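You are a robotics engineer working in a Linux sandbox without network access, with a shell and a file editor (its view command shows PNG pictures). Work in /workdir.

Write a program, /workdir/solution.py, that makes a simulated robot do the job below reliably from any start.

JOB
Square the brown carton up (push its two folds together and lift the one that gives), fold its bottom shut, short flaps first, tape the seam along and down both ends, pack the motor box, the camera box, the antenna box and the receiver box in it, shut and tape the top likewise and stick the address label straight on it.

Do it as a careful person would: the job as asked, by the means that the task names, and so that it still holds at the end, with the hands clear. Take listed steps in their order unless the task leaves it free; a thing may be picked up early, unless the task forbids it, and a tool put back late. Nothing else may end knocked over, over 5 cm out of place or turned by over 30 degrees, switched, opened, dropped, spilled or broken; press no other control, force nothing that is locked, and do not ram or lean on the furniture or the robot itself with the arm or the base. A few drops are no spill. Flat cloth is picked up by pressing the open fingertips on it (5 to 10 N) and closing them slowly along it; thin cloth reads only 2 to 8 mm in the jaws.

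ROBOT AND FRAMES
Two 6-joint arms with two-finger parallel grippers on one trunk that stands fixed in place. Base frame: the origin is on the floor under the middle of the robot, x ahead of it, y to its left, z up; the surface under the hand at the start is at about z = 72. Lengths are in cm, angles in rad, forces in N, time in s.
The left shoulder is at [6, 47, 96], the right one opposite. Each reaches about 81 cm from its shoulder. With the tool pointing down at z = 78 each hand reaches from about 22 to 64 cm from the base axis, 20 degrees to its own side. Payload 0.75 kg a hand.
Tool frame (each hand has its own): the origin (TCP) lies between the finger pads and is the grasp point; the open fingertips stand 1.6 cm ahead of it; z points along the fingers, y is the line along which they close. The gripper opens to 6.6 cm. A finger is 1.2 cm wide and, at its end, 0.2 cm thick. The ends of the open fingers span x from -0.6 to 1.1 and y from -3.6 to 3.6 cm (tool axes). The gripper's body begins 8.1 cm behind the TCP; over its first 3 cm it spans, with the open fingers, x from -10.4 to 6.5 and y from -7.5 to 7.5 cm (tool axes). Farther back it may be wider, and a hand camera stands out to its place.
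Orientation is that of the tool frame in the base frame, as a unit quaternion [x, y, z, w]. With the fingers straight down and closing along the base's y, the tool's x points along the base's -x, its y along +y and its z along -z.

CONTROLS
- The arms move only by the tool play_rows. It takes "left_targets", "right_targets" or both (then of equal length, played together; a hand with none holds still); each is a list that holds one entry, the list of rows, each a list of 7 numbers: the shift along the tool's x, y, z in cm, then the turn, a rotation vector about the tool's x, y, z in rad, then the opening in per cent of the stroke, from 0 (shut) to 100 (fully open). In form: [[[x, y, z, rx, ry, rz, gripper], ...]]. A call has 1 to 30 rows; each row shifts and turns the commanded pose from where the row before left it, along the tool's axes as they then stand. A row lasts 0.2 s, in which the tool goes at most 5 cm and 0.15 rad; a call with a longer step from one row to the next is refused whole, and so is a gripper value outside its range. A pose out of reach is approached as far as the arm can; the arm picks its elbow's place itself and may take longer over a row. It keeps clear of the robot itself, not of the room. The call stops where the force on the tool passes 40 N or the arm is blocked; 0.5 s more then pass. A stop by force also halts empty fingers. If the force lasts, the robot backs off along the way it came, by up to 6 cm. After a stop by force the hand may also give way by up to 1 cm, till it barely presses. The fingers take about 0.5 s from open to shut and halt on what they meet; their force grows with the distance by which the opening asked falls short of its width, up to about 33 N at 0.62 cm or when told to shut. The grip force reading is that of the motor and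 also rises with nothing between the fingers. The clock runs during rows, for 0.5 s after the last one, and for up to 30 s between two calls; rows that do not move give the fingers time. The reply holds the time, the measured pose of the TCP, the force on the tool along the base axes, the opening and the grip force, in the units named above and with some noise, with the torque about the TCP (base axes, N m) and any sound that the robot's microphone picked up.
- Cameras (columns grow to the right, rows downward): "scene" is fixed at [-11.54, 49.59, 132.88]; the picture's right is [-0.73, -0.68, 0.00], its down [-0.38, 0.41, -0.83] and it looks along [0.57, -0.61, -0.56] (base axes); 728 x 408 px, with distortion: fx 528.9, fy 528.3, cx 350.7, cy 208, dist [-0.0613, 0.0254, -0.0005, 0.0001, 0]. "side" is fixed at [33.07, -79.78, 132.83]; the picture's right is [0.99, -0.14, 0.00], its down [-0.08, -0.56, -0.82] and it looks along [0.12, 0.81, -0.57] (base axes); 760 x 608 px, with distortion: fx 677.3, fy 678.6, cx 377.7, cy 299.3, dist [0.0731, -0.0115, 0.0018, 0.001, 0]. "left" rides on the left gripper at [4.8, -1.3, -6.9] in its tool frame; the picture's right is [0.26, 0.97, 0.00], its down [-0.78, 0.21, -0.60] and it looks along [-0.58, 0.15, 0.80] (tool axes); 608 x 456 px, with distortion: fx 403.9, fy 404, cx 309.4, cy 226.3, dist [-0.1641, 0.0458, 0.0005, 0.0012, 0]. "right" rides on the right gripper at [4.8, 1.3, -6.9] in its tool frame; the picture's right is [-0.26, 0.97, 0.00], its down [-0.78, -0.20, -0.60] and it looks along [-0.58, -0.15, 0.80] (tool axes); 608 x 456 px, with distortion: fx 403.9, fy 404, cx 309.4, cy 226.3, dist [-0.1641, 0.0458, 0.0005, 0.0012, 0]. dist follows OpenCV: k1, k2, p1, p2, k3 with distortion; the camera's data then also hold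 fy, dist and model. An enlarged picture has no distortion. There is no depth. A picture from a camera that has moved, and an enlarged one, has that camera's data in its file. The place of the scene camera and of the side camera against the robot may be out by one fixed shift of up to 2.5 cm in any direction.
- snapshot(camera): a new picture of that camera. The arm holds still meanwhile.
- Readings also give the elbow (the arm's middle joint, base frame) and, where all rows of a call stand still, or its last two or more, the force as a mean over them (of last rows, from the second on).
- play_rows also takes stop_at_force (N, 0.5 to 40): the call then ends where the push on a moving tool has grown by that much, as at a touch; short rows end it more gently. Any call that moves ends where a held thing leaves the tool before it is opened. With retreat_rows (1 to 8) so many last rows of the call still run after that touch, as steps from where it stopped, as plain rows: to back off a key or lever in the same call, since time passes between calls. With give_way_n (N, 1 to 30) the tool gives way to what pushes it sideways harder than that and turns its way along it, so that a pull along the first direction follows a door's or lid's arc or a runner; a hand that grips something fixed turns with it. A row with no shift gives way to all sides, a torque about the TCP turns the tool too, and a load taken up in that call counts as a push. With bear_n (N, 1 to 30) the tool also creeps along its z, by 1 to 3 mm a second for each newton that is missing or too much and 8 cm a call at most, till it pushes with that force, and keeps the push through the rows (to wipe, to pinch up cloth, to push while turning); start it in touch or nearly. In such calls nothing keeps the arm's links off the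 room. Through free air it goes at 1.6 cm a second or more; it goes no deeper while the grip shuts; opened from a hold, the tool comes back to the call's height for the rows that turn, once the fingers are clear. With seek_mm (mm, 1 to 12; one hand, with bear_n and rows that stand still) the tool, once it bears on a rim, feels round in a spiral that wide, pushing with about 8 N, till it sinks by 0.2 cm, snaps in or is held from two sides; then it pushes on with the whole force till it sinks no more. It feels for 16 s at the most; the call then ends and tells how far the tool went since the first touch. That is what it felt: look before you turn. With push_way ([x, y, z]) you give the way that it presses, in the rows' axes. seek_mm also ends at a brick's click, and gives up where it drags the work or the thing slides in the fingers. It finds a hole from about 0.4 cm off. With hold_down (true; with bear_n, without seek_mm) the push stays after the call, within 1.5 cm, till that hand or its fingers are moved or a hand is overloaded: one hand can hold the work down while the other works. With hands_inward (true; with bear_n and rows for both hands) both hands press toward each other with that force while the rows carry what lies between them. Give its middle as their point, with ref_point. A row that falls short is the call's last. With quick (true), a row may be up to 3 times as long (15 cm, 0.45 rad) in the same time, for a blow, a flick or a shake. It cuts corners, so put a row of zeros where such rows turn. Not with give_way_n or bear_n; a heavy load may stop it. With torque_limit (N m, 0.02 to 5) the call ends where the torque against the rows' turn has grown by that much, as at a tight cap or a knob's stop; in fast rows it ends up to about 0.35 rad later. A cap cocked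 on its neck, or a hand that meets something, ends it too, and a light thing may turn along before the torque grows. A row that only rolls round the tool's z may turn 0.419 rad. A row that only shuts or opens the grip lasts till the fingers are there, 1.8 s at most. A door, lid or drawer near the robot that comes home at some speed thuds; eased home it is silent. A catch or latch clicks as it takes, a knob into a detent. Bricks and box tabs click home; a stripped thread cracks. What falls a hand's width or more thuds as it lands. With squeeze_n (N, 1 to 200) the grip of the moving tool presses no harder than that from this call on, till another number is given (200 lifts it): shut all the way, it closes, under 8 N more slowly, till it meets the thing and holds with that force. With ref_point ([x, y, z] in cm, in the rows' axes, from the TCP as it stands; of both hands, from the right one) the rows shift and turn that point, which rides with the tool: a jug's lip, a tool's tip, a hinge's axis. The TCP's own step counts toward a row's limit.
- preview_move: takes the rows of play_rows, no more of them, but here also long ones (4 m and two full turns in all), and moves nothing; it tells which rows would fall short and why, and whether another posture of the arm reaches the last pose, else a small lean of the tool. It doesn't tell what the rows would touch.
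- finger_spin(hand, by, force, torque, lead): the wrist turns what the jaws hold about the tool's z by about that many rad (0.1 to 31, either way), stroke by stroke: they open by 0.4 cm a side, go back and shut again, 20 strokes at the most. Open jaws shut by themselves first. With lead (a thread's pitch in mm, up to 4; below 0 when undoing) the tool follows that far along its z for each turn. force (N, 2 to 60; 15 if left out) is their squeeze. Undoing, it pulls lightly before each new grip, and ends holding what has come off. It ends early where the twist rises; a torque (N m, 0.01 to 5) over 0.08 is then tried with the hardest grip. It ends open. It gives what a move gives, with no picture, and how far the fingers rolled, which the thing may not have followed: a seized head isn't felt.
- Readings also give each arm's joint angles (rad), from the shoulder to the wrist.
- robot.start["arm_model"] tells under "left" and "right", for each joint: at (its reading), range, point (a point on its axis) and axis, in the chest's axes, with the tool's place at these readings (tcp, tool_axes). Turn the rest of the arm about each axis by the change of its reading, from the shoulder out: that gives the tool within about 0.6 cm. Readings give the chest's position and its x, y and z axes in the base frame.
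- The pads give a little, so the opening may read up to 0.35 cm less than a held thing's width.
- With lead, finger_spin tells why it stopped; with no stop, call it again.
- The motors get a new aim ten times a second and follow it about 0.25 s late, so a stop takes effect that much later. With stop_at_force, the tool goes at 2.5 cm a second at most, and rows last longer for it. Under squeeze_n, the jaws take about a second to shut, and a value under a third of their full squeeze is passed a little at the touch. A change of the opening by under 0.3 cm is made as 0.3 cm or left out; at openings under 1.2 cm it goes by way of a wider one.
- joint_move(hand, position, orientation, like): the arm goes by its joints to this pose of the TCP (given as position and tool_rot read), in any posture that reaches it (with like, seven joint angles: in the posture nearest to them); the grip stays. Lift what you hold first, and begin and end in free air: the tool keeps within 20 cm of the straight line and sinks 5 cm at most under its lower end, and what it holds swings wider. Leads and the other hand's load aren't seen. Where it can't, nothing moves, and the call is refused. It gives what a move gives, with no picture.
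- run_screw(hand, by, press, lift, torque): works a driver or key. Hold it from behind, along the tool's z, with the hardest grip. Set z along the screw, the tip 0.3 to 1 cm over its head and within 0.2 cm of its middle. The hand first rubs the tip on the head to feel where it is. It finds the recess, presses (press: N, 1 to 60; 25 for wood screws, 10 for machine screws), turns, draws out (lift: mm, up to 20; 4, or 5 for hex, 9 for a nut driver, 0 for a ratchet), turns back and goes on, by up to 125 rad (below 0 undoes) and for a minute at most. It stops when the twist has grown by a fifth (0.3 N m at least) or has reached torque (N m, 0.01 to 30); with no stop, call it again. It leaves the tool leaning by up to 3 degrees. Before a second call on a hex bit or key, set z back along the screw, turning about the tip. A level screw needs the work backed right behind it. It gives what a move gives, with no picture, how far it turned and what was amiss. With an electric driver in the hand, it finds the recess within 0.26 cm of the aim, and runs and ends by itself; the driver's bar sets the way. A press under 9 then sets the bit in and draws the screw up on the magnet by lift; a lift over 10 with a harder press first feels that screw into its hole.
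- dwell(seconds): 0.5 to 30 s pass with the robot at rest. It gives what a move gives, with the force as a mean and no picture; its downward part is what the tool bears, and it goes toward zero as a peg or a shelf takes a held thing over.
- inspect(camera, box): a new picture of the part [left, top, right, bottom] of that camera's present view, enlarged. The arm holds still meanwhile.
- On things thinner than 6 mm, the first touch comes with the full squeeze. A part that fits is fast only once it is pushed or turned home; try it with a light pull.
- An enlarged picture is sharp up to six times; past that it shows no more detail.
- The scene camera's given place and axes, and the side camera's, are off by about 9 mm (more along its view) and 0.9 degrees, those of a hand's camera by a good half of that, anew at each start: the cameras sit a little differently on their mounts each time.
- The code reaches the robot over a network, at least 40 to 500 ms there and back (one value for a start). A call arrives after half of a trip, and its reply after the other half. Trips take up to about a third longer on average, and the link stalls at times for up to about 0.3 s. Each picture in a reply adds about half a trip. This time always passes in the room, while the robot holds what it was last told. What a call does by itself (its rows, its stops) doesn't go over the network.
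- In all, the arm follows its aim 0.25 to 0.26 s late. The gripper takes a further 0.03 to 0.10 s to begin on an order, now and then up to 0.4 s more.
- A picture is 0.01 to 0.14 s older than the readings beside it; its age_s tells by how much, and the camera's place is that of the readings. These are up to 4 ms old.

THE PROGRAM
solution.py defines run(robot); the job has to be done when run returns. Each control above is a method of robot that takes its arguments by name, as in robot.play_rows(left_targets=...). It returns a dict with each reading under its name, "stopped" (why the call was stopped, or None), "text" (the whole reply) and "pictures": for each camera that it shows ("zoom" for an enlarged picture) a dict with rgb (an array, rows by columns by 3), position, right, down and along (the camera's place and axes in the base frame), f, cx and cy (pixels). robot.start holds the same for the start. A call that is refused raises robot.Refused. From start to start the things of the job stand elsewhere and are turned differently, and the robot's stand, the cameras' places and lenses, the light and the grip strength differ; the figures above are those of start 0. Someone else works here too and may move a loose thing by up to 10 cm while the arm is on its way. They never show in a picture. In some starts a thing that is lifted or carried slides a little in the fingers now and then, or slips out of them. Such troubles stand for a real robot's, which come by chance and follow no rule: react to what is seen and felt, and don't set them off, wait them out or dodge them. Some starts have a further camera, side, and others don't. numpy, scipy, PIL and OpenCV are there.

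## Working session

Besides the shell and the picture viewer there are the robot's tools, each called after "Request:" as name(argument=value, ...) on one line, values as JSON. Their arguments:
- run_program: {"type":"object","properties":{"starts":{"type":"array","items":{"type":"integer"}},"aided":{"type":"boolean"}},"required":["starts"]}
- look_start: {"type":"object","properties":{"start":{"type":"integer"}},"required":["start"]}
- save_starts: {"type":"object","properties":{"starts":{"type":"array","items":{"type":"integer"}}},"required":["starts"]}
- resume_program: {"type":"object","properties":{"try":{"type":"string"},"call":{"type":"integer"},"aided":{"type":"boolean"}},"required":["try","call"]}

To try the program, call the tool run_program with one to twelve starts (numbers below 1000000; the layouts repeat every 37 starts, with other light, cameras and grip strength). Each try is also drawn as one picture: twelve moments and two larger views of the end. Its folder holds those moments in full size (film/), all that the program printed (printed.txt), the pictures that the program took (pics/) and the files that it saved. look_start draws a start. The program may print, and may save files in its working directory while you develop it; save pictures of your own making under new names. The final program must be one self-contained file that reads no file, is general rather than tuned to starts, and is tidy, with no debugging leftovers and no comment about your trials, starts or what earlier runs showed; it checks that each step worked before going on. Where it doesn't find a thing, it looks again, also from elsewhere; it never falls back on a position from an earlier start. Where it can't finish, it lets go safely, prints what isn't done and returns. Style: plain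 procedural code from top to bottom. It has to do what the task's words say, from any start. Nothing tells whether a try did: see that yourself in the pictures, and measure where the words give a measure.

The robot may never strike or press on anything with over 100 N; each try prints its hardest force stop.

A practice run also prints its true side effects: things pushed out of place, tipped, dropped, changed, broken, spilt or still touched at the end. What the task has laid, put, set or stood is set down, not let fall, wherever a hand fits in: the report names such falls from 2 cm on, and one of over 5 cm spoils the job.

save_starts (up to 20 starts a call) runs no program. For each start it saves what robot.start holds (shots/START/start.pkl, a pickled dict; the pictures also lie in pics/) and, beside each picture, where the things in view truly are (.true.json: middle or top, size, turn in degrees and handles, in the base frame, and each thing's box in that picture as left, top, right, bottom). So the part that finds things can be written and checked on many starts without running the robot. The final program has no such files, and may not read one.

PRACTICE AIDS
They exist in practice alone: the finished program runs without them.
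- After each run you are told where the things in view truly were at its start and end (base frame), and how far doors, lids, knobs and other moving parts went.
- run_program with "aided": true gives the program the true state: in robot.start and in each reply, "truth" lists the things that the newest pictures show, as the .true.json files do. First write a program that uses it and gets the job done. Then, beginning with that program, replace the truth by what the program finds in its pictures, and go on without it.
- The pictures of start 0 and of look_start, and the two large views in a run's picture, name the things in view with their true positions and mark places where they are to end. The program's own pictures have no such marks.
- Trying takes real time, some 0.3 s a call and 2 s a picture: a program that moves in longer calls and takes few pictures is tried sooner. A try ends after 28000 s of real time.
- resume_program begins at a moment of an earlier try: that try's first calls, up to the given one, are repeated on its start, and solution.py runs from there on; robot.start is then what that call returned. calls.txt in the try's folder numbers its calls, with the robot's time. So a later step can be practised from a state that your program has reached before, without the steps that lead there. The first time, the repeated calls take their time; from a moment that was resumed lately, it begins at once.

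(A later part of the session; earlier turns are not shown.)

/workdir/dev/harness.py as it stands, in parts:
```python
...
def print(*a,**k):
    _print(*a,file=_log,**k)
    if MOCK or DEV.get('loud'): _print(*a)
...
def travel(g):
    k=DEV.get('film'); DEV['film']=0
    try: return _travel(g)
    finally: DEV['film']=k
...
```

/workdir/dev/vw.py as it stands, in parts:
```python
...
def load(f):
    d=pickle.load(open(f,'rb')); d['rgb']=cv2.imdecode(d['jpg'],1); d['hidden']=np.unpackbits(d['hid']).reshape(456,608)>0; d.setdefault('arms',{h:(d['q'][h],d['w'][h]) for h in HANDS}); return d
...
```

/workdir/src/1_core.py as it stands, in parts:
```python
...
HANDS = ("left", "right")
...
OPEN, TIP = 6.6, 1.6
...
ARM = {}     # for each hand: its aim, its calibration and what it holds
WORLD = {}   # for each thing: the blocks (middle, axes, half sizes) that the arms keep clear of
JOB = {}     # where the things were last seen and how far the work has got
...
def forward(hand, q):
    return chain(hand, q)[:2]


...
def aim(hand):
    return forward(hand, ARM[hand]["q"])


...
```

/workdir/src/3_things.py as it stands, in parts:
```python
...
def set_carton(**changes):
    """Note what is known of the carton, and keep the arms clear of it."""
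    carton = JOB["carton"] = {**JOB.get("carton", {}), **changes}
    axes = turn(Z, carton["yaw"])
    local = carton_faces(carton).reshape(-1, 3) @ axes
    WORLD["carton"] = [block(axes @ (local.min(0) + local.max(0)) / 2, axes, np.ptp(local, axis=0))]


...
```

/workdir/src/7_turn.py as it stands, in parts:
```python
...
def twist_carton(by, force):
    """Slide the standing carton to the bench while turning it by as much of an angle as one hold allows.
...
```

```bash
cd /workdir && W=190 dev/lg 135_start11 "CHECKPOINT tape_half2" | head -30; echo; W=190 dev/lg 135_start31 "CHECKPOINT turn_over" | head -60
```

```text
CHECKPOINT tape_half2 call 262 t=482.2 real=682
486.6 carton x 37.4 y -9.5 yaw -270.2 N90 R95 F90 L95 err [ 0.1 -0.2 0.1] yaw -0.2 q=0.87
tw eased plan 192.6 true-plan -1.6 hands-aim -1.6 span 0.3 mid err [ 0.2 -0.5 -0.3] mid [ 39.7 -10.5 87.4] true [ 42.3 -25.2 84.6]
521.9 carton x 39.9 y -9.7 yaw -166.8 N90 R95 F90 L95 err [0.8 0.6 0.1] yaw 2.2 q=0.87
tw eased plan 90.0 true-plan -15.0 hands-aim -1.3 span 1.6 mid err [ 0.6 -0.2 -0. ] mid [38.6 -9.2 87.6] true [ 53.4 -13.2 84.6]
548.3 carton NOT FOUND x 51.0 y -11.7 yaw -162.2 N90 R95 F90 L95 err [ 0.1 -0. 0.1] yaw -1.2 q=0.88
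556.3 carton x 50.8 y -12.0 yaw -162.0 N90 R95 F90 L95 err [-0.1 -0.3 0.1] yaw -1.0 q=0.89
TROUBLE 556.3 call 297 tape_half:1776 > centre_carton:1513 > twist_carton:1494 > reach:492 > travel:2263 > travel:455 a pose is out of reach
tape half: a pose is out of reach
569.4 carton x 50.9 y -11.8 yaw -161.9 N90 R95 F90 L95 err [ 0. -0.1 0.1] yaw -0.9 q=0.87
TROUBLE 569.4 call 305 tape_half:1776 > centre_carton:1513 > twist_carton:1494 > reach:492 > travel:2263 > travel:455 a pose is out of reach
tape half: a pose is out of reach
579.1 carton x 50.7 y -11.9 yaw -163.3 N90 R95 F90 L95 err [-0.3 -0.3 0.1] yaw -2.3 q=0.88
TROUBLE 579.1 call 312 tape_half:1776 > centre_carton:1513 > twist_carton:1494 > reach:492 > travel:2263 > travel:455 a pose is out of reach
tape half: a pose is out of reach
588.5 carton x 50.8 y -11.9 yaw -161.7 N90 R95 F90 L95 err [-0. -0.2 0.1] yaw -0.7 q=0.88
TROUBLE 588.5 call 319 tape_half:1776 > centre_carton:1513 > twist_carton:1494 > reach:492 > travel:2263 > travel:455 a pose is out of reach
tape half: a pose is out of reach
carton [53.2, -19.0, 84.6] 19.0 90 Bb=90.3 Fb=90.4 Lb=93.9 Rb=94.3
Stopped, because a pose is out of reach. Not done: taping the bottom, packing the boxes, shutting the top, taping the top, sticking the label on.
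CHECKPOINT end call 323 t=596.9 real=814

CHECKPOINT turn_over1 call 356 t=696.5 real=908
701.2 carton x 37.9 y -12.8 yaw -96.5 err [-0.7 0.1 0.1] yaw -1.5 q=0.86
ways {'left': (25, 90, 3), 'right': (0, 90, 13)} [np.float64(1.3678761964076487), 1.54]
span 22.68042068216728
span 22.693523880393112
729.8 carton x 33.5 y -12.8 yaw -89.8 err [3.5 0.3 5. ] yaw 1.2 q=0.84
729.8 carton x 36.6 y -12.9 yaw -91.9 err [-1. 0.2 -0. ] yaw -0.9 q=0.86
lying [(False, np.float32(18236.053)), (True, np.float32(19085.082))]
ways {'left': (0, 78, 13), 'right': (12, 78, 13)} [1.18, np.float64(0.8454383974477444)]
span 22.78782227663242
span 22.73701273349716
761.3 carton x 37.0 y -13.0 yaw -90.0 err [-0.5 0.2 0. ] yaw 0.0 q=0.88
761.3 carton x 39.9 y -12.9 yaw -90.4 err [10. 0.3 -5. ] yaw -0.4 q=0.78
lying [(False, np.float32(19651.69)), (True, np.float32(17685.938))]
carton [29.9, -13.2, 77.2] 90.0 90 Bt=-0.9 Ft=1 Lt=-0 Rt=-0
CHECKPOINT pack_box1 call 384 t=761.3 real=978
765.0 carton x 36.6 y -12.9 yaw -90.3 N6 R0 F0 L0 err [-0.9 0.4 0. ] yaw -0.3 q=0.95
-72 l err=[-0.2 0.3 -0.6] r err=[-0. 0.2 0. ] carton [29.7, -12.9, 77.2] 89.0 90 Bt=-11 Ft=-9.1 Lt=-0 Rt=-0
-72 l err=[-0.3 1.2 -0.1] r err=[-0.1 0.2 0.3] carton [29.6, -12.8, 77.2] 89.0 90 Bt=-26.9 Ft=-14.8 Lt=-0 Rt=-0
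-72 l err=[-0.3 1. 0.3] r err=[ 0.1 0.1 -0. ] carton [29.6, -12.8, 77.2] 89.0 90 Bt=-44.6 Ft=-34 Lt=-0 Rt=-0
-72 l err=[-0.3 0. -0.6] r err=[ 0.1 0.2 -0.3] carton [29.6, -12.8, 77.2] 89.0 90 Bt=-64.3 Ft=-68.7 Lt=-0 Rt=-0
791.0 carton x 36.7 y -13.1 yaw -90.6 N-34 R6 F-22 L0 err [-0.4 0. 0. ] yaw 0.4 q=0.94
795.3 motor box err [-0.6 -0.4] yaw -1.3 q=0.67 
798.9 motor box err [-0.8 -0.2] yaw -0.9 q=0.64 
in carton 0.5141097786977631 5766
carton [29.5, -13.0, 77.2] 89.0 90 Bt=-31.5 Ft=-34.1 Lt=-0 Rt=-0
CHECKPOINT pack_box2 call 421 t=820.9 real=1037
824.5 carton x 36.8 y -13.0 yaw -91.1 N-34 R-6 F-22 L0 err [-0.3 0.1 0. ] yaw -0.1 q=0.94
829.5 camera box err [-0.6 -0.3] yaw -0.4 q=0.71 
832.6 camera box err [-0.7 -0.2] yaw -0.6 q=0.71 
in carton 0.594578309193502 5216
carton [29.4, -13.0, 77.2] 89.0 90 Bt=-31.4 Ft=-34.1 Lt=-0 Rt=-0
CHECKPOINT pack_box3 call 443 t=855.2 real=1071
858.9 carton x 36.7 y -13.0 yaw -90.6 N-34 R-6 F-22 L0 err [-0.3 0.1 0. ] yaw 0.4 q=0.94
864.3 antenna box err [-0.7 -0.3] yaw -0.4 q=0.77 
868.9 antenna box err [-0.9 -0.2] yaw 0.5 q=0.79 
TROUBLE 888.5 call 461 pack_box:1821 something is in the way of the antenna box
pack box: something is in the way of the antenna box
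907.5 carton NOT FOUND x 36.7 y -13.0 yaw -90.6 N-34 R6 F-22 L0 err [-0.3 0.1 0. ] yaw 0.4 q=0.94
913.1 carton x 36.7 y -13.0 yaw -90.1 N-34 R6 F-46 L0 err [-0.4 0. 0. ] yaw 0.9 q=0.93
918.4 antenna box err [-0.6 -0.2] yaw -0.3 q=0.71 
921.5 antenna box err [-0.9 -0.2] yaw 0.9 q=0.76 
TROUBLE 943.7 call 493 pack_box:1821 something is in the way of the antenna box
pack box: something is in the way of the antenna box
962.6 carton NOT FOUND x 36.4 y -12.9 yaw -90.6 N-28 R6 F-28 L0 err [-0.7 0.1 0. ] yaw 0.4 q=0.94
967.9 carton x 36.7 y -13.0 yaw -90.1 N-34 R6 F-46 L0 err [-0.4 0. 0. ] yaw 0.9 q=0.93
972.8 antenna box err [-0.6 -0.3] yaw -0.2 q=0.72 
975.8 antenna box err [-0.9 -0.3] yaw 1.1 q=0.75 
TROUBLE 994.3 call 522 pack_box:1821 something is in the way of the antenna box
pack box: something is in the way of the antenna box
1013.1 carton NOT FOUND x 36.3 y -13.0 yaw -90.6 N-28 R6 F-28 L0 err [-0.7 0.1 0. ] yaw 0.4 q=0.94
1017.8 carton x 36.7 y -13.1 yaw -89.5 N-34 R6 F-46 L0 err [-0.4 -0.2 0. ] yaw 1.5 q=0.93
1022.5 antenna box err [-0.6 -0.3] yaw -0.9 q=0.71 
1025.4 antenna box err [-0.9 -0.3] yaw -0.2 q=0.76 
TROUBLE 1044.9 call 552 pack_box:1821 something is in the way of the antenna box
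pack box: something is in the way of the antenna box
carton [29.4, -13.0, 77.2] 89.0 90 Bt=-31.4 Ft=-34.1 Lt=-0 Rt=-0
Stopped, because something is in the way of the antenna box. Not done: packing the boxes, shutting the top, taping the top, sticking the label on.
CHECKPOINT end call 561 t=1060.1 real=1250
```

```bash
cd /workdir && cat dev/sc.py; ls runs/135_start11/pics | grep -v json | tail -30; sed -n 275,298p runs/135_start11/calls.txt | cut -c1-200; ls runs/135_start11/film
```

```text
#!/usr/bin/env python3
"sc.py RUN [first [count]] : the run's spy pictures, cropped"
import sys,glob,cv2,numpy as np,os
fs=sorted(glob.glob(glob.glob('/workdir/runs/'+sys.argv[1]+'*')[0]+'/pics/*_s*.png'),key=lambda f:int(os.path.basename(f).split('_')[0])); a=[int(x) for x in sys.argv[2:]]+[0,6][len(sys.argv)-2:]
ims=[]
for f in fs[a[0]:][:a[1]]:
    im=cv2.imread(f); im=im[20:380,170:590] if 'scene' in f else cv2.resize(im[60:600,60:690],(420,360)); im=(255*(im/255.)**0.75).astype('u1'); cv2.putText(im,os.path.basename(f)[:-4],(4,14),0,0.5,(0,255,255),1); ims.append(im)
n=min(len(ims),3 if len(ims)!=4 else 2); ims+=[ims[0]*0]*(-len(ims)%n)
cv2.imwrite('/workdir/v/a.jpg',np.vstack([np.hstack(ims[i:i+n]) for i in range(0,len(ims),n)]),[cv2.IMWRITE_JPEG_QUALITY,88])
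270_scene.png
273_scene.png
275_scene.png
277_scene.png
279_scene.png
281_scene.png
283_scene.png
285_scene.png
288_scene.png
296_right.png
299_left.png
300_right.png
308_scene.png
315_left.png
316_right.png
324_scene.png
328_left.png
329_right.png
332_left.png
333_right.png
334_scene.png
340_left.png
341_right.png
342_scene.png
347_left.png
348_right.png
349_scene.png
354_left.png
355_right.png
356_scene.png
275 508.9 s play_rows
276 513.4 s play_rows
277 516.6 s play_rows
278 520.9 s play_rows
279 521.9 s play_rows
280 522.0 s snapshot
281 522.3 s snapshot
282 529.2 s play_rows
283 532.9 s play_rows
284 533.9 s play_rows
285 536.0 s play_rows
286 541.2 s play_rows
287 542.3 s play_rows
288 542.4 s snapshot
289 543.7 s play_rows
290 544.7 s play_rows
291 548.3 s play_rows
292 548.4 s snapshot
293 548.6 s snapshot
294 554.8 s play_rows
295 556.3 s play_rows
296 556.4 s snapshot
297 556.6 s snapshot
298 557.9 s snapshot
00_0s.png
01_68s.png
02_118s.png
03_171s.png
04_242s.png
05_336s.png
06_372s.png
07_444s.png
08_455s.png
09_507s.png
10_572s.png
11_597s.png
```

```bash
cd /workdir && python3 - <<'P'
import cv2,numpy as np
r='runs/135_start11/pics/'
ims=[cv2.resize(cv2.imread(r+f),(608,341 if 'scene' in f else 456)) for f in ('308_scene.png','324_scene.png','334_scene.png','342_scene.png')]
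cv2.imwrite('v/a.jpg',np.vstack([np.hstack(ims[:2]),np.hstack(ims[2:])]))
P
cat runs/135_start11/log.txt | sed -n '/CHECKPOINT tape_half2/,$p' | head -12 | cut -c1-250
```

```text
CHECKPOINT tape_half2 call 262 t=482.2 real=682
     486.6 carton  x 37.4 y -9.5 yaw -270.2 N90 R95 F90 L95 err [ 0.1 -0.2  0.1] yaw -0.2 q=0.87 cpu 1.7
   tw eased plan 192.6 true-plan -1.6 hands-aim -1.6 span 0.3 mid err [ 0.2 -0.5 -0.3] mid [ 39.7 -10.5  87.4] true [ 42.3 -25.2  84.6]
     521.9 carton  x 39.9 y -9.7 yaw -166.8 N90 R95 F90 L95 err [0.8 0.6 0.1] yaw 2.2 q=0.87 cpu 1.8
   tw eased plan 90.0 true-plan -15.0 hands-aim -1.3 span 1.6 mid err [ 0.6 -0.2 -0. ] mid [38.6 -9.2 87.6] true [ 53.4 -13.2  84.6]
     548.3 carton NOT FOUND x 51.0 y -11.7 yaw -162.2 N90 R95 F90 L95 err [ 0.1 -0.   0.1] yaw -1.2 q=0.88 cpu 1.8
     556.3 carton  x 50.8 y -12.0 yaw -162.0 N90 R95 F90 L95 err [-0.1 -0.3  0.1] yaw -1.0 q=0.89 cpu 0.6
TROUBLE 556.3 call 297 tape_half:1776 > centre_carton:1513 > twist_carton:1494 > reach:492 > travel:2263 > travel:455 a pose is out of reach
   at t=556.3 l p=[ 16.3   4.3 113.3] p-aim=[-0.12  0.34 -0.03] lag=[-10  14 -18  19   6 -16] F=[ 1. -3. -6.] w=6.6
   at t=556.3 r p=[ 15.9 -21.8 113.5] p-aim=[-0.35 -0.25  0.03] lag=[-24  12 -10  17  -3 -25] F=[2. 6. 5.] w=6.56
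tape half: a pose is out of reach
     569.4 carton  x 50.9 y -11.8 yaw -161.9 N90 R95 F90 L95 err [ 0.  -0.1  0.1] yaw -0.9 q=0.87 cpu 1.8
```

View /workdir/v/a.jpg

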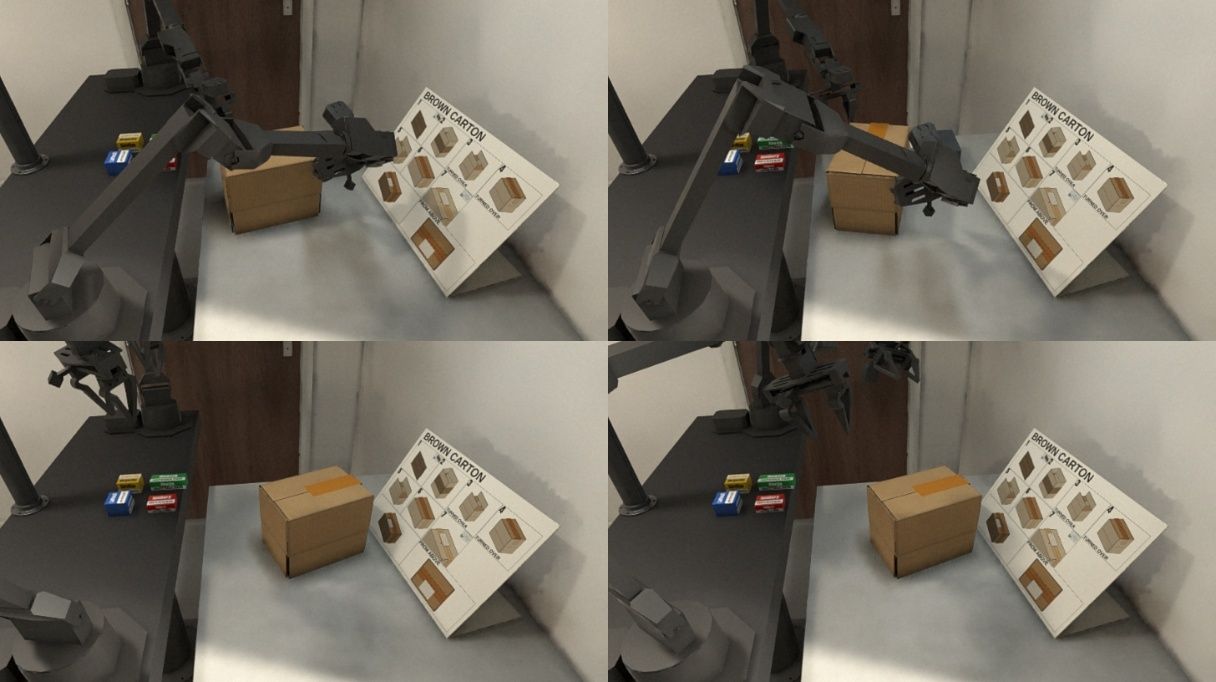

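```bash
cd /workdir/dev && cat > t27.py <<'P'
from ld import *
for n in (280,292,296):
    d=pickle.load(open('/workdir/runs/135_start11/view_%04d.pkl'%n,'rb'))
    print(n,{h:[x.round(1) for x in (forward(h,d['q'][h])[0],forward(h,d['q'][h])[1][:,2]*10,d['q'][h])] for h in HANDS}, d['job']['carton']['x'],d['job']['carton']['y'],d['job']['carton']['yaw'],d['job']['bench'])
d=pickle.load(open('/workdir/runs/135_start11/view_0280.pkl','rb')); ARM.update(d['ARM']); WORLD.update(d['WORLD']); JOB.update(d['job']); set_carton(x=39.9,y=-9.7,yaw=-166.8)
LOG=[]
def play(tracks,**o):
    n=max(len(t) for t in tracks.values())
    print('play',n)
    for k in sorted({0,n//4,n//2,3*n//4,n-1}):
        print('    ',*[f"{h[0]} {forward(h,t[min(k,len(t)-1)][0])[0].round(1)} z{forward(h,t[min(k,len(t)-1)][0])[1][:,2].round(1)} q4 {t[min(k,len(t)-1)][0][4]:.2f}" for h,t in tracks.items()])
    for h,t in tracks.items(): ARM[h].update(q=t[-1][0],opening=t[-1][1],push=t[-1][2])
def pose(h): return aim(h)
def settle(*a,**k): pass
def learn(h): pass
def twlog(*a): print('eased')
twist_carton(76.8,5)
d=pickle.load(open('/workdir/runs/135_start11/view_0292.pkl','rb'))
travel({h:(d['ARM'][h]['q'],OPEN) for h in HANDS})
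P
python3 t27.py
```

```text
280 {'left': [array([ 49.3,   8.9, 108.2]), array([ 0.7, -7.5, -6.6]), array([0.5, 0.4, 1.1, 0.8, 1.2, 2.8])], 'right': [array([ 18.5,  -9.6, 109.2]), array([ 3.4, -1.9, -9.2]), array([ 1.4,  0.2,  1.2, -0.4,  1.9,  0.8])]} 39.5 -10.0 -167.39999999999998 [38. -9. 72.]
292 {'left': [array([ 37.2,  12.6, 108.8]), array([ 3.9, -4. , -8.3]), array([ 0.8, -0.1,  1.6, -0. ,  1. , -1.8])], 'right': [array([ 38.2, -30.7, 108.7]), array([-3.5,  3.5, -8.7]), array([ 0.2,  0.2,  1.3,  0.5,  1.9, -0.7])]} 38.0 -9.0 -90.0 [38. -9. 72.]
296 {'left': [array([ 16.3,   4.5, 113.5]), array([ 2. , -4.9, -8.5]), array([ 1.4, -0.1,  1.5, -0.1,  1.2,  1.4])], 'right': [array([ 16.3, -22.1, 113.8]), array([ 2.7,  1.4, -9.5]), array([ 1.4, -0.4,  1.7, -0.2,  1.7,  0.6])]} 50.98874946222221 -11.738053275291811 -162.2074273001235 [38. -9. 72.]Traceback (most recent call last):
  File "/workdir/dev/t27.py", line 17, in <module>
    twist_carton(76.8,5)
    ~~~~~~~~~~~~^^^^^^^^
  File "/workdir/src/7_turn.py", line 132, in twist_carton
    reach(stage(0, 4, 0, 5))
    ~~~~~^^^^^^^^^^^^^^^^^^^
  File "/workdir/src/1_core.py", line 492, in reach
    travel({hand: (inverse(hand, tip, tool), ARM[hand]["opening"] if opening is None else opening)
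    ~~~~~~^^^^^^^^^^^^^^^^^^^^^^^^^^^^^^^^^^^^^^^^^^^^^^^^^^^^^^^^^^^^^^^^^^^^^^^^^^^^^^^^^^^^^^^^
            for hand, (tip, tool, opening, _) in targets.items()})
            ^^^^^^^^^^^^^^^^^^^^^^^^^^^^^^^^^^^^^^^^^^^^^^^^^^^^^^
  File "/workdir/src/1_core.py", line 481, in travel
    play(tracks, most=18)
    ~~~~^^^^^^^^^^^^^^^^^
  File "/workdir/src/1_core.py", line 361, in play
    reply = LINK["reply"] = LINK["robot"].play_rows(**rows, **options)
                            ~~~~^^^^^^^^^
KeyError: 'robot'
```

```bash
cd /workdir/dev && cat > ex <<'P'
#!/bin/bash
# ex script.py : run a script in the sources' own namespace
cd /workdir/dev; python3 -c "
exec(open('ld.py').read())
exec(compile(open('$1').read().replace('from ld import *',''),'$1','exec'))" "${@:2}"
P
chmod +x ex; ./ex t27.py | tail -48
```

```text
280 {'left': [array([ 49.3,   8.9, 108.2]), array([ 0.7, -7.5, -6.6]), array([0.5, 0.4, 1.1, 0.8, 1.2, 2.8])], 'right': [array([ 18.5,  -9.6, 109.2]), array([ 3.4, -1.9, -9.2]), array([ 1.4,  0.2,  1.2, -0.4,  1.9,  0.8])]} 39.5 -10.0 -167.39999999999998 [38. -9. 72.]
292 {'left': [array([ 37.2,  12.6, 108.8]), array([ 3.9, -4. , -8.3]), array([ 0.8, -0.1,  1.6, -0. ,  1. , -1.8])], 'right': [array([ 38.2, -30.7, 108.7]), array([-3.5,  3.5, -8.7]), array([ 0.2,  0.2,  1.3,  0.5,  1.9, -0.7])]} 38.0 -9.0 -90.0 [38. -9. 72.]
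296 {'left': [array([ 16.3,   4.5, 113.5]), array([ 2. , -4.9, -8.5]), array([ 1.4, -0.1,  1.5, -0.1,  1.2,  1.4])], 'right': [array([ 16.3, -22.1, 113.8]), array([ 2.7,  1.4, -9.5]), array([ 1.4, -0.4,  1.7, -0.2,  1.7,  0.6])]} 50.98874946222221 -11.738053275291811 -162.2074273001235 [38. -9. 72.]
play 33
     l [ 49.8   8.8 108. ] z[ 0.1 -0.8 -0.6] q4 1.18 r [ 18.6 -10.1 107.5] z[ 0.2 -0.2 -1. ] q4 1.82
     l [ 49.7   7.2 104. ] z[-0.  -0.8 -0.6] q4 1.18 r [ 18.4 -13.1  99.3] z[-0.3  0.1 -0.9] q4 1.51
     l [ 49.5   5.7 100. ] z[-0.1 -0.8 -0.6] q4 1.18 r [ 21.5 -14.2  96.8] z[-0.4  0.6 -0.7] q4 1.20
     l [49.1  4.4 96.1] z[-0.2 -0.8 -0.5] q4 1.18 r [ 30.2 -21.2  93.4] z[ 0.1  0.9 -0.5] q4 0.90
     l [48.7  3.5 92.6] z[-0.2 -0.8 -0.5] q4 1.18 r [ 31.1 -22.9  92.7] z[ 0.2  0.8 -0.5] q4 0.86
play 2
     l [48.5  2.8 90.1] z[-0.2 -0.8 -0.5] q4 1.15 r [ 31.3 -22.2  90.2] z[ 0.2  0.8 -0.5] q4 0.85
     l [48.3  2.1 87.6] z[-0.2 -0.8 -0.5] q4 1.12 r [ 31.5 -21.5  87.6] z[ 0.2  0.8 -0.5] q4 0.86
play 7
     l [48.2  1.5 87.6] z[-0.2 -0.8 -0.5] q4 1.12 r [ 31.6 -20.9  87.6] z[ 0.2  0.8 -0.5] q4 0.84
     l [48.   0.8 87.6] z[-0.2 -0.8 -0.5] q4 1.11 r [ 31.8 -20.2  87.6] z[ 0.2  0.8 -0.5] q4 0.83
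     l [47.7 -0.4 87.6] z[-0.2 -0.8 -0.5] q4 1.10 r [ 32.1 -19.   87.6] z[ 0.2  0.8 -0.5] q4 0.81
     l [47.7 -0.4 87.6] z[-0.2 -0.8 -0.5] q4 1.10 r [ 32.1 -19.   87.6] z[ 0.2  0.8 -0.5] q4 0.81
     l [47.7 -0.4 87.6] z[-0.2 -0.8 -0.5] q4 1.10 r [ 32.1 -19.   87.6] z[ 0.2  0.8 -0.5] q4 0.81
play 23
     l [47.7 -0.4 87.6] z[-0.2 -0.8 -0.5] q4 1.10 r [ 32.1 -19.   87.6] z[ 0.2  0.8 -0.5] q4 0.81
     l [44.5  1.5 87.7] z[-0.1 -0.8 -0.6] q4 0.85 r [ 34.5 -20.6  87.6] z[ 0.1  0.9 -0.5] q4 0.94
     l [40.1  2.8 87.6] z[ 0.1 -0.7 -0.7] q4 0.59 r [ 37.8 -21.5  87.6] z[-0.1  0.9 -0.5] q4 1.11
     l [35.5  2.8 87.6] z[ 0.2 -0.6 -0.8] q4 0.43 r [ 41.3 -21.2  87.7] z[-0.2  0.8 -0.5] q4 1.28
     l [31.8  1.9 87.6] z[ 0.2 -0.5 -0.9] q4 0.50 r [ 44.2 -19.9  87.6] z[-0.4  0.8 -0.5] q4 1.43
play 2
     l [31.8  1.9 87.6] z[ 0.2 -0.5 -0.9] q4 0.50 r [ 44.2 -19.9  87.6] z[-0.4  0.8 -0.5] q4 1.43
     l [31.8  1.9 87.6] z[ 0.2 -0.5 -0.9] q4 0.50 r [ 44.2 -19.9  87.6] z[-0.4  0.8 -0.5] q4 1.43
eased
play 3
     l [31.4  2.8 87.6] z[ 0.2 -0.5 -0.9] q4 0.48 r [ 44.6 -20.8  87.6] z[-0.4  0.8 -0.5] q4 1.44
     l [31.   3.7 87.6] z[ 0.2 -0.5 -0.9] q4 0.46 r [ 45.  -21.7  87.6] z[-0.4  0.8 -0.5] q4 1.46
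     l [30.5  4.6 87.6] z[ 0.2 -0.5 -0.9] q4 0.45 r [ 45.5 -22.6  87.6] z[-0.4  0.8 -0.5] q4 1.48
play 2
     l [30.3  5.1 90.2] z[ 0.2 -0.5 -0.9] q4 0.52 r [ 45.7 -23.1  90.2] z[-0.4  0.8 -0.5] q4 1.52
     l [30.1  5.5 92.6] z[ 0.2 -0.5 -0.9] q4 0.59 r [ 45.9 -23.5  92.6] z[-0.4  0.8 -0.5] q4 1.56
play 14
     l [30.8  5.8 93.9] z[ 0.2 -0.5 -0.9] q4 0.62 r [ 45.3 -23.9  94.2] z[-0.4  0.8 -0.5] q4 1.59
     l [32.8  6.8 97.5] z[ 0.3 -0.5 -0.9] q4 0.72 r [ 43.4 -25.3  98.8] z[-0.4  0.7 -0.6] q4 1.69
     l [ 35.2   8.8 102.5] z[ 0.3 -0.4 -0.8] q4 0.84 r [ 40.7 -27.8 104.6] z[-0.4  0.5 -0.8] q4 1.81
     l [ 36.7  10.8 106.3] z[ 0.3 -0.4 -0.8] q4 0.94 r [ 38.7 -30.  108.4] z[-0.4  0.4 -0.8] q4 1.90
     l [ 37.4  12.3 108.8] z[ 0.4 -0.4 -0.8] q4 1.00 r [ 38.4 -30.2 108.9] z[-0.3  0.4 -0.9] q4 1.91
```

```bash
cd /workdir && W=170 dev/lg 135_start15 "CHECKPOINT pack_box1" | grep -v "^-72\|^60 \|^90 " | head -50; grep -A2 "TROUBLE" runs/135_start15/log.txt | sed -n 4,8p | cut -c1-260
```

```text
CHECKPOINT pack_box1 call 446 t=807.5 real=1045
811.4 carton x 37.3 y -11.2 yaw -88.0 N0 R0 F0 L-6 err [0.5 0.1 0. ] yaw 1.0 q=0.92
836.6 carton x 37.5 y -11.1 yaw -90.3 N-28 R0 F-28 L-6 err [0.5 0.2 0. ] yaw -0.3 q=0.93
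841.0 motor box err [-0. 0.8] yaw 1.0 q=0.77 
844.9 motor box err [0.2 0.3] yaw -41.0 q=0.65 
in carton 0.17515768254299 5698
carton [29.3, -11.2, 77.2] 90.0 90 Bt=-31.4 Ft=-27.9 Lt=0 Rt=-0
CHECKPOINT pack_box2 call 489 t=867.8 real=1103
871.3 carton x 37.6 y -11.0 yaw -90.4 N-28 R0 F-28 L-12 err [0.6 0.2 0. ] yaw -0.4 q=0.94
876.0 camera box err [0.5 0.1] yaw 1.5 q=0.78 
879.2 camera box err [0.3 0.3] yaw 0.8 q=0.74 
in carton 0.6582835467532615 5518
carton [29.3, -11.2, 77.2] 90.0 90 Bt=-31.4 Ft=-27.9 Lt=0 Rt=-0
CHECKPOINT pack_box3 call 512 t=900.9 real=1132
904.5 carton x 37.5 y -11.0 yaw -89.6 N-28 R0 F-28 L-12 err [0.5 0.2 0. ] yaw 0.4 q=0.94
908.8 antenna box err [0.4 0.1] yaw -0.2 q=0.72 
911.8 antenna box err [0.1 0.4] yaw -0.7 q=0.75 
in carton 0.5377961809941483 4848
carton [29.2, -11.2, 77.2] 90.0 90 Bt=-31.4 Ft=-27.9 Lt=0 Rt=-0
CHECKPOINT pack_box4 call 536 t=935.2 real=1165
940.6 carton x 37.5 y -11.0 yaw -90.1 N-28 R0 F-28 L-12 err [0.6 0.2 0. ] yaw -0.1 q=0.94
945.6 receiver box err [0.5 0.2] yaw 0.4 q=0.74 
948.7 receiver box err [0.3 0.3] yaw -0.1 q=0.77 
in carton 0.4487615706457346 5274
carton [29.2, -11.2, 77.2] 90.0 90 Bt=-31.4 Ft=-27.9 Lt=0 Rt=-0
CHECKPOINT fold_flaps2 call 560 t=971.2 real=1196
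977.8 carton x 37.5 y -11.0 yaw -90.3 N-28 R0 F-28 L-12 err [0.7 0.2 0. ] yaw -0.3 q=0.94
993.6 STOP stopped in row 8 (right hand): the force on the tool passed its limit at 48 N (the readings are from after the stop); the commanded pose is now the measured on
TROUBLE 993.6 call 569 fold_flaps:1609 > fold_short_flaps:1559 > move:414 > play:2246 > play:376 stopped in row 8 (right hand): the force on the tool passed its limit at 
fold flaps: stopped in row 8 (right hand): the force on the tool passed its limit at 48 N (the readings are from after the stop); the commanded pose is now the measured o
1004.0 carton x 37.2 y -11.2 yaw -90.6 N-28 R60 F-28 L60 err [0.5 0.4 0. ] yaw -0.6 q=0.90
1030.3 carton x 37.5 y -11.5 yaw -91.7 N-3 R60 F3 L60 err [0.5 0.4 0. ] yaw -0.7 q=0.91
1053.7 heard: thud
1056.8 carton x 36.7 y -12.5 yaw -94.0 N-3 R60 F-3 L60 err [0.4 0.1 0. ] yaw -0.0 q=0.88
1084.5 carton x 36.3 y -13.6 yaw -95.3 N-3 R60 F-3 L60 err [0.5 0.3 0. ] yaw -0.3 q=0.89
tw eased plan 90.0 true-plan -4.0 hands-aim -1.9 span -0.2 mid err [0.3 0.1 0.2] mid [ 37.3 -10.9 80.5] true [ 36.9 -11.2 77.2]
1106.8 carton x 37.2 y -10.9 yaw -93.5 N-3 R60 F-3 L60 err [0.2 0.2 0. ] yaw 0.5 q=0.88
1135.6 carton x 36.4 y -12.2 yaw -95.9 N-3 R60 F-3 L60 err [0.3 0.2 0. ] yaw 0.1 q=0.88
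1159.6 heard: thud
1162.8 carton x 36.0 y -13.7 yaw -98.2 N-3 R60 F-3 L60 err [0.4 0.2 0. ] yaw -0.2 q=0.88
tw eased plan 90.0 true-plan -1.0 hands-aim -0.3 span -0.6 mid err [ 0.2 0.2 -0. ] mid [ 37.2 -10.8 80.2] true [ 36.8 -11.1 77.2]
1182.8 carton x 37.2 y -11.0 yaw -90.9 N-3 R60 F-3 L60 err [0.3 0.1 0. ] yaw 0.1 q=0.88
TROUBLE 1206.5 call 697 fold_flaps:1614 the flaps do not stay folded
fold flaps: the flaps do not stay folded
1216.4 carton x 36.1 y -12.7 yaw -92.8 N-3 R60 F-3 L60 err [0.4 0.1 0. ] yaw 0.2 q=0.88
tw eased plan 90.0 true-plan -3.0 hands-aim -1.7 span -0.7 mid err [0.3 0.3 0. ] mid [ 37.3 -10.7 80.3] true [ 36.8 -11.1 77.2]
1238.7 carton x 37.1 y -10.7 yaw -92.5 N-3 R60 F-3 L60 err [0.3 0.4 0. ] yaw -0.5 q=0.88
1268.1 carton x 36.0 y -12.1 yaw -95.8 N-3 R60 F-3 L60 err [0.4 0.2 0. ] yaw -0.8 q=0.88
1293.5 carton x 35.2 y -13.8 yaw -97.1 N-3 R60 F-3 L60 err [0.4 0.1 0. ] yaw -0.1 q=0.88
tw eased plan 90.0 true-plan -1.0 hands-aim 0.2 span -0.4 mid err [ 0.1 0.1 -0.2] mid [ 37.1 -10.9 80.1] true [ 36.8 -11.3 77.2]
--
TROUBLE 993.6 call 569 fold_flaps:1609 > fold_short_flaps:1559 > move:414 > play:2246 > play:376 stopped in row 8 (right hand): the force on the tool passed its limit at 48 N (the readings are from after the stop); the commanded pose is now the measured one
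   at t=993.6 l p=[40.8 -1.1 77.9] p-aim=[0. 0. 0.] lag=[0 0 0 0 0 0] F=[-3.  6.  2.] w=2.99
   at t=993.6 r p=[ 41.2 -20.   79.7] p-aim=[0. 0. 0.] lag=[0 0 0 0 0 0] F=[-2. -2. -2.] w=4.35
--
```

```bash
cd /workdir && cat src/3_things.py src/4_find.py
```

```text
# ---------------------------------------------------------------- the things

BOXES = {"motor box": ("blue box", (5.2, 5.2, 4.0)), "camera box": ("yellow box", (5.6, 4.4, 3.6)),
         "antenna box": ("green box", (9.2, 3.8, 2.8)), "receiver box": ("red box", (6.6, 4.4, 2.4))}
LENGTH, BREADTH, HEIGHT, CARD, TOP = 22.74, 15.66, 10.1, 0.36, 5.3
SHORT_FLAP, LONG_FLAP = 6.84, 7.6
FLAPS = ("near", "right", "far", "left")
UNFOLDED = dict.fromkeys((*FLAPS, "under"), 0)
LABEL_HEIGHT, GUN_HEIGHT = 79.5, 74.9
CIRCLE = np.array([heading(angle) for angle in range(0, 360, 20)])


def placed(x, y, z, yaw, parts):
    """Blocks given as (middle, size) in a thing's own axes, put in the base frame."""
    axes = turn(Z, yaw)
    return [block(vec(x, y, z) + axes @ middle, axes, size) for middle, size in parts]


def find_box(name, views, middle, radius):
    """Look for a box within a radius of a point on the surface that it stands on."""
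    colour, size = BOXES[name]

    def parts(x, y, yaw):
        return placed(x, y, middle[2], yaw, [(Z * size[2] / 2, size)])

    guess = spot(views, middle[2] + size[2] - 0.5, [(colour, 0, 0, *size[:2], 1), (colour, 0, 0, size[0] + 5, size[1] + 5, -1)],
                 middle, radius, range(0, 180, 10))
    guesses = [guess + (0, 0, more) for more in (0, 45, 90, 135)]
    found, quality = fit(views, lambda *x: [(colour, [corners(part) for part in parts(*x)])], guesses, (0.6, 0.6, 10), 0.3)
    if quality < 0.2 or not in_view(views, parts(*found)):
        return False
    WORLD[name], JOB[name] = parts(*found), (vec(*found[:2], middle[2]), found[2])
    return True


def flat_carton(x, y, yaw):
    return placed(x, y, TABLE, yaw, [((0, 0, 0.45), (36.3, HEIGHT, 0.9)), ((-3.7, 0, 0.2), (28.9, HEIGHT + 2 * SHORT_FLAP, 0.4)),
                                     ((-7.4, 0, 0.2), (21.5, HEIGHT + 2 * LONG_FLAP, 0.4)),
                                     ((7.4, 0, 1.1), (21.5, HEIGHT + 2 * LONG_FLAP, 0.4))])


def find_flat_carton(views, middle, radius):
    guess = spot(views, TABLE + 0.7, [("brown", 0, 0, 36, 25, 1), ("brown", 0, 0, 42, 31, -0.5)], middle, radius, range(-160, -19, 5))
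    found, quality = fit(views, lambda *x: [("brown", [corners(part) for part in flat_carton(*x)])], guess, (1, 1, 3))
    if quality < 0.75 or not in_view(views, flat_carton(*found)):
        return False
    WORLD["carton"], JOB["flat carton"] = flat_carton(*found), (vec(*found[:2], TABLE), found[2])
    return True


def carton_frame(carton):
    """The middle of the carton and its axes: along the seam, across it, and toward the flaps that are worked on."""
    u, place = heading(carton["yaw"]), vec(carton["x"], carton["y"], TABLE)
    if carton["lying"]:
        return place + BREADTH / 2 * (cos(carton["shear"]) * u + sin(carton["shear"]) * Z), np.column_stack([u, Z, np.cross(u, Z)])
    return place + Z * (HEIGHT / 2 + (0.2 if carton["under"] else LONG_FLAP)), turn(Z, carton["yaw"])


def carton_faces(carton):
    """The walls and flaps as quadrangles; a flap's angle is 0 in line with its wall and 90 when shut."""
    slant = heading(carton["shear"]) * BREADTH / 2
    folds = [X * LENGTH / 2 * a + slant * b for a, b in ((-1, -1), (1, -1), (1, 1), (-1, 1), (-1, -1))]
    faces = []
    for a, b, depth, flap in zip(folds, folds[1:], (LONG_FLAP, SHORT_FLAP) * 2, FLAPS):
        along = unit(b - a)
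        inward = vec(-along[1], along[0], 0)
        faces.append([a - Z * HEIGHT / 2, b - Z * HEIGHT / 2, b + Z * HEIGHT / 2, a + Z * HEIGHT / 2])
        for way, angle in ((Z, carton[flap]), (-Z, carton["under"])):
            hinge = way * (HEIGHT / 2 + 0.4 * max(sin(angle), 0))
            rim = hinge + depth * (way * cos(angle) + inward * sin(angle))
            faces.append([a + 0.5 * along + hinge, b - 0.5 * along + hinge, b - 0.5 * along + rim, a + 0.5 * along + rim])
    middle, axes = carton_frame(carton)
    return middle + np.array(faces) @ axes.T


def set_carton(**changes):
    """Note what is known of the carton, and keep the arms clear of it."""
    carton = JOB["carton"] = {**JOB.get("carton", {}), **changes}
    axes = turn(Z, carton["yaw"])
    local = carton_faces(carton).reshape(-1, 3) @ axes
    WORLD["carton"] = [block(axes @ (local.min(0) + local.max(0)) / 2, axes, np.ptp(local, axis=0))]


def find_carton(free, views, radius):
    """Fit the squared carton's place, and the angles named in `free`, to the pictures."""
    names = [name for name in ("x", "y", "yaw", *free) if name not in FLAPS]
    carton, steps = dict(JOB["carton"]), (1.5, 1.5, 5, 12)[:len(names)]

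    def model(*values, **changes):
        faces = carton_faces({**carton, **dict(zip(names, values)), **changes})
        return [("carton", [*faces, faces[::3].reshape(-1, 3)])]

    guess = vec(*[carton[name] for name in names])
    around = [guess + np.pad((*heading(way)[:2] * radius * 0.6, yaw), (0, len(names) - 3)) for way in (0, 90, 180, 270) for yaw in (-30, 30)]
    around += [guess + (0, aside, 0, 30 - guess[3]) for aside in (-8, 0, 8) if "shear" in free]
    for guesses, least in ((guess, 0.88), ([guess, *around], 0.77)):
        found, quality = fit(views, model, guesses, steps)
        flaps = [flap for flap in FLAPS if flap in free]
        for flap in flaps * 2:
            expected = JOB["carton"][flap]
            carton[flap] = max(expected + np.arange(-180, 181, 6), key=lambda angle: -1e9 if not -95 < angle < 100 else
                               agreement(views, model(*found, **{flap: angle}))[0] - 2 * abs(angle - expected))
            found, quality = fit(views, model, found, np.divide(steps, 2)) if flap == flaps[-1] else (found, quality)
        if quality > least and all(found[3:] < 100):
            set_carton(**{**carton, **dict(zip(names, found)), "match": agreement(views, model(*found))[0]})
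            return in_view(views, WORLD["carton"])
    return False


def find_label(views, middle, radius, least=0.45):
    """Look for the label on its feeder; its yaw points toward the feeder."""
    def parts(x, y, yaw):
        return placed(x, y, LABEL_HEIGHT, yaw, [((0, 0, 0), (9, 6, 0.05)), ((4.15, 0, -3.75), (10.9, 11.7, 7.5))])

    patches = [("white", 1.5, 0, 6, 6, 1.5), ("dark", 7.2, 0, 5, 11.5, 1), ("dark", 2, 4.5, 6, 2.6, 0.5), ("dark", 2, -4.5, 6, 2.6, 0.5)]
    guess = spot(views, LABEL_HEIGHT, patches, middle, radius, range(-50, 51, 5))
    found, quality = fit(views, lambda *x: [(colour, [corners(part)]) for colour, part in zip(("white", "dark"), parts(*x))],
                         guess, (0.6, 0.6, 4))
    if quality < least or not in_view(views, parts(*found)[:1]):
        return False
    WORLD["label"], WORLD["feeder"] = parts(*found)[:1], placed(*found[:2], LABEL_HEIGHT, found[2], [((3.8, 0, -3.75), (12, 11.8, 7.5))])
    JOB["label"] = vec(*found[:2], LABEL_HEIGHT), found[2]
    return True


def gun_layers(origin, axes):
    """The tape gun's coloured parts, seen from the side of its red hub; its x runs from the handle to the roller."""
    def drum(radius, low, high):
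        return origin + np.vstack([vec(3.85, 1, z) + radius * CIRCLE for z in (low, high)]) @ axes.T

    handle = corners(block(origin + axes @ vec(-8.55, -1.6, 0), axes, (12.6, 2.1, 3.4)))
    return [("red", [drum(3.55, 2.4, 2.5), handle]), ("orange", [drum(5.4, -2.4, 2.4)])]


def gun_parts(origin, axes):
    parts = [((-8.5, -1.6, 0), (12.8, 2.2, 3.6)), ((3.85, 1, 0), (10.7, 6, 5.8)), ((3.85, 1, 0), (6, 10.7, 5.8)), ((11.4, -3.2, 0), (8.6, 6.1, 5.8))]
    return [block(origin + axes @ middle, axes, size) for middle, size in parts]


def find_gun(views, middle, radius):
    patches = [("red", 3.85, 1, 5, 5, 1), ("red", -8.5, -1.6, 12, 2, 1), ("orange", 3.85, 1, 11, 11, 1.5), ("red", -8.5, -1.6, 14, 7, -1)]
    guess = spot(views, TABLE + 5, patches, middle, radius, range(-60, 61, 5))
    (x, y, yaw), quality = fit(views, lambda x, y, yaw: gun_layers(vec(x, y, GUN_HEIGHT), turn(Z, yaw)), guess, (0.6, 0.6, 3), 0.2)
    parts = gun_parts(vec(x, y, GUN_HEIGHT), turn(Z, yaw))
    if quality < (0.4 if radius > 5 else 0.1) or not in_view(views, parts[:2]):
        return False
    WORLD["gun"], JOB["gun"] = parts, (vec(x, y, GUN_HEIGHT), yaw)
    return True


def find_leaflet(points):
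    """The tall leaflet at the back, as a block behind the leaning plane that holds the most landmarks."""
    points = np.array([point for point in points if point[0] > 55 and abs(point[1] + 15) < 45 and gap(point[None]) > 1.8]).reshape(-1, 3)
    planes = []
    for yaw in range(-40, 41, 2):
        depths = points @ turn(Z, yaw) @ turn(Y, 20) @ X
        planes += [(np.sum(np.abs(depths - depth) < 0.6), yaw, depth) for depth in depths[::10]]
    count, yaw, depth = max(planes, default=(0, 0, 0))
    if count < 40:
        return block((80, -15, TABLE), np.eye(3), (36, 70, 56))
    axes = turn(Z, yaw) @ turn(Y, 20)
    local = points @ axes
    left = np.percentile(local[np.abs(local[:, 0] - depth) < 0.6, 1], 95) + 3
    foot = (TABLE - depth * axes[2, 0]) / axes[2, 2]
    return block(axes @ vec(depth + 10, left - 23, foot + 13), axes, (20, 46, 32))


# ---------------------------------------------------------------- looking

SIGHT = {hand: frame(vec(-0.43, -0.12 * SIDE[hand], 0.9), Y) for hand in HANDS}
SURVEY = {
    "left": [(0.78, 0.15, 1.3, 0.42, 1.1, 1.03), (0.77, 0.53, 0.82, 0.11, 1.68, 0.44), (0.65, 0.6, 1.08, 0.06, 1.23, -0.9),
             (0.86, 0.19, 1.18, -0.58, 1.79, -1.64), (0.99, 0.34, 1.65, -1.13, 1.08, -0.97), (0.91, 0.19, 1.77, -0.53, 0.74, -0.89),
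             (-0.03, 0.02, 1.83, 0.98, 1.67, 0.28), (-0.45, 0.14, 2.23, 1.61, 1.62, 0.32)],
    "right": [(0.82, 0.2, 1.48, -0.1, 1.56, 1.27), (0.21, 0.03, 1.75, 0.89, 1.37, 1.0), (-0.14, 0.06, 1.6, 1.15, 1.26, 1.27),
              (-0.36, 0.51, 1.62, 1.42, 1.83, 0.97), (-0.44, 0.07, 1.52, 0.26, 2.0, -0.37), (0.16, 0.02, 2.07, 0.86, 1.04, -0.89),
              (0.74, 0.12, 1.47, -0.1, 1.21, -0.61), (0.64, 0.59, 0.84, 0.22, 1.54, -0.29)]}


def viewpoint(hand, point, far, around, used, line):
    """The nearest free posture from which a hand's camera sees a point, not close to the places used before.

    Where a line is given, the camera looks along it from its own end if it can.
    """
    options = []
    for slope, azimuth, roll in itertools.product((48, 60, 72), range(0, 360, 30), range(0, 360, 30)):
        eye = point + far * (cos(slope) * heading(azimuth) + sin(slope) * Z)
        tool = frame(point - eye, heading(roll + 15)) @ SIGHT[hand].T
        q = inverse(hand, eye - tool @ LENS[hand], tool)
        if q is not None and ease(hand, q) > 0.2 and abs(q[3]) < 2 and all(norm(eye - other) > far / 2 for other in used):
            askew = 0.01 * abs(slope - 60) if line is None else 0.05 * slope + 0.04 * abs(wrap(azimuth - bearing(SIDE[hand] * line)))
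            options.append((effort(q, ARM[hand]["q"]) + askew, eye, q))
    other_arm = cKDTree(np.vstack(body(OTHER[hand], around, OPEN)))
    for _, eye, q in sorted(options, key=lambda option: option[0]):
        sight = np.linspace(point, eye, 12)
        if (room(hand, q, OPEN) > 3 and other_arm.query(np.vstack(body(hand, q, OPEN) + [sight[4:]]))[0].min() > 5.5
                and gap(sight[2:], ("carton", "gun")) > 1):
            return q, eye
    return None, None


def locate(name, find, hands, point, far, line=None):
    """Look at a point with some hands' cameras till `find` makes out the thing, each time from elsewhere and farther off."""
    used, views = [], []
    for more in (0, 6, 14, 20):
        postures = {hand: ARM[hand]["q"] if hand in hands or busy(hand) else REST for hand in HANDS}
        ready = []
        for hand in hands:
            q, eye = viewpoint(hand, point, far + more, postures[OTHER[hand]], used, line)
            if q is not None:
                postures[hand], ready, used = q, ready + [hand], used + [eye]
        travel({hand: (q, OPEN) for hand, q in postures.items() if not busy(hand)})
        views = [view for view in views if view["hand"] not in ready] + [picture(hand) for hand in ready]
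        if views and find(views, 12 + more):
            return views
    raise Trouble(f"the {name} is not to be seen")


def look_round():
    """Calibrate the arms from pictures all round the table and find the things in them."""
    WORLD["unseen"] = [block((50, 0, TABLE), np.eye(3), (80, 200, 22)), block((80, 0, TABLE), np.eye(3), (36, 200, 56))]
    views = []
    for order in (1, -1):
        for postures in list(zip(*SURVEY.values()))[::order]:
            travel({hand: (np.array(q) - (0, 0.1 * (order < 0), 0, 0, 0, 0), OPEN) for hand, q in zip(HANDS, postures)})
            views += [picture(hand) for hand in HANDS]
        points = calibrate(views)
        if points is not None:
            break
    else:
        raise Trouble("the pictures do not show enough to calibrate the arms")
    searches = {"label": (find_label, "left", vec(55, 16, LABEL_HEIGHT), 22), "gun": (find_gun, "right", vec(50, -55, TABLE), 22),
                "flat carton": (find_flat_carton, "right", vec(44, -22, TABLE), 22)}
    searches.update({name: (partial(find_box, name), "left", vec(43, 12, TABLE), 32) for name in BOXES})
    for name, (find, hand, middle, radius) in searches.items():
        if not find(views, middle, radius):
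            locate(name, lambda views, _: find(views, middle, radius), [hand], middle, 42)
    del WORLD["unseen"]
    WORLD["leaflet"] = [find_leaflet(points)]
```

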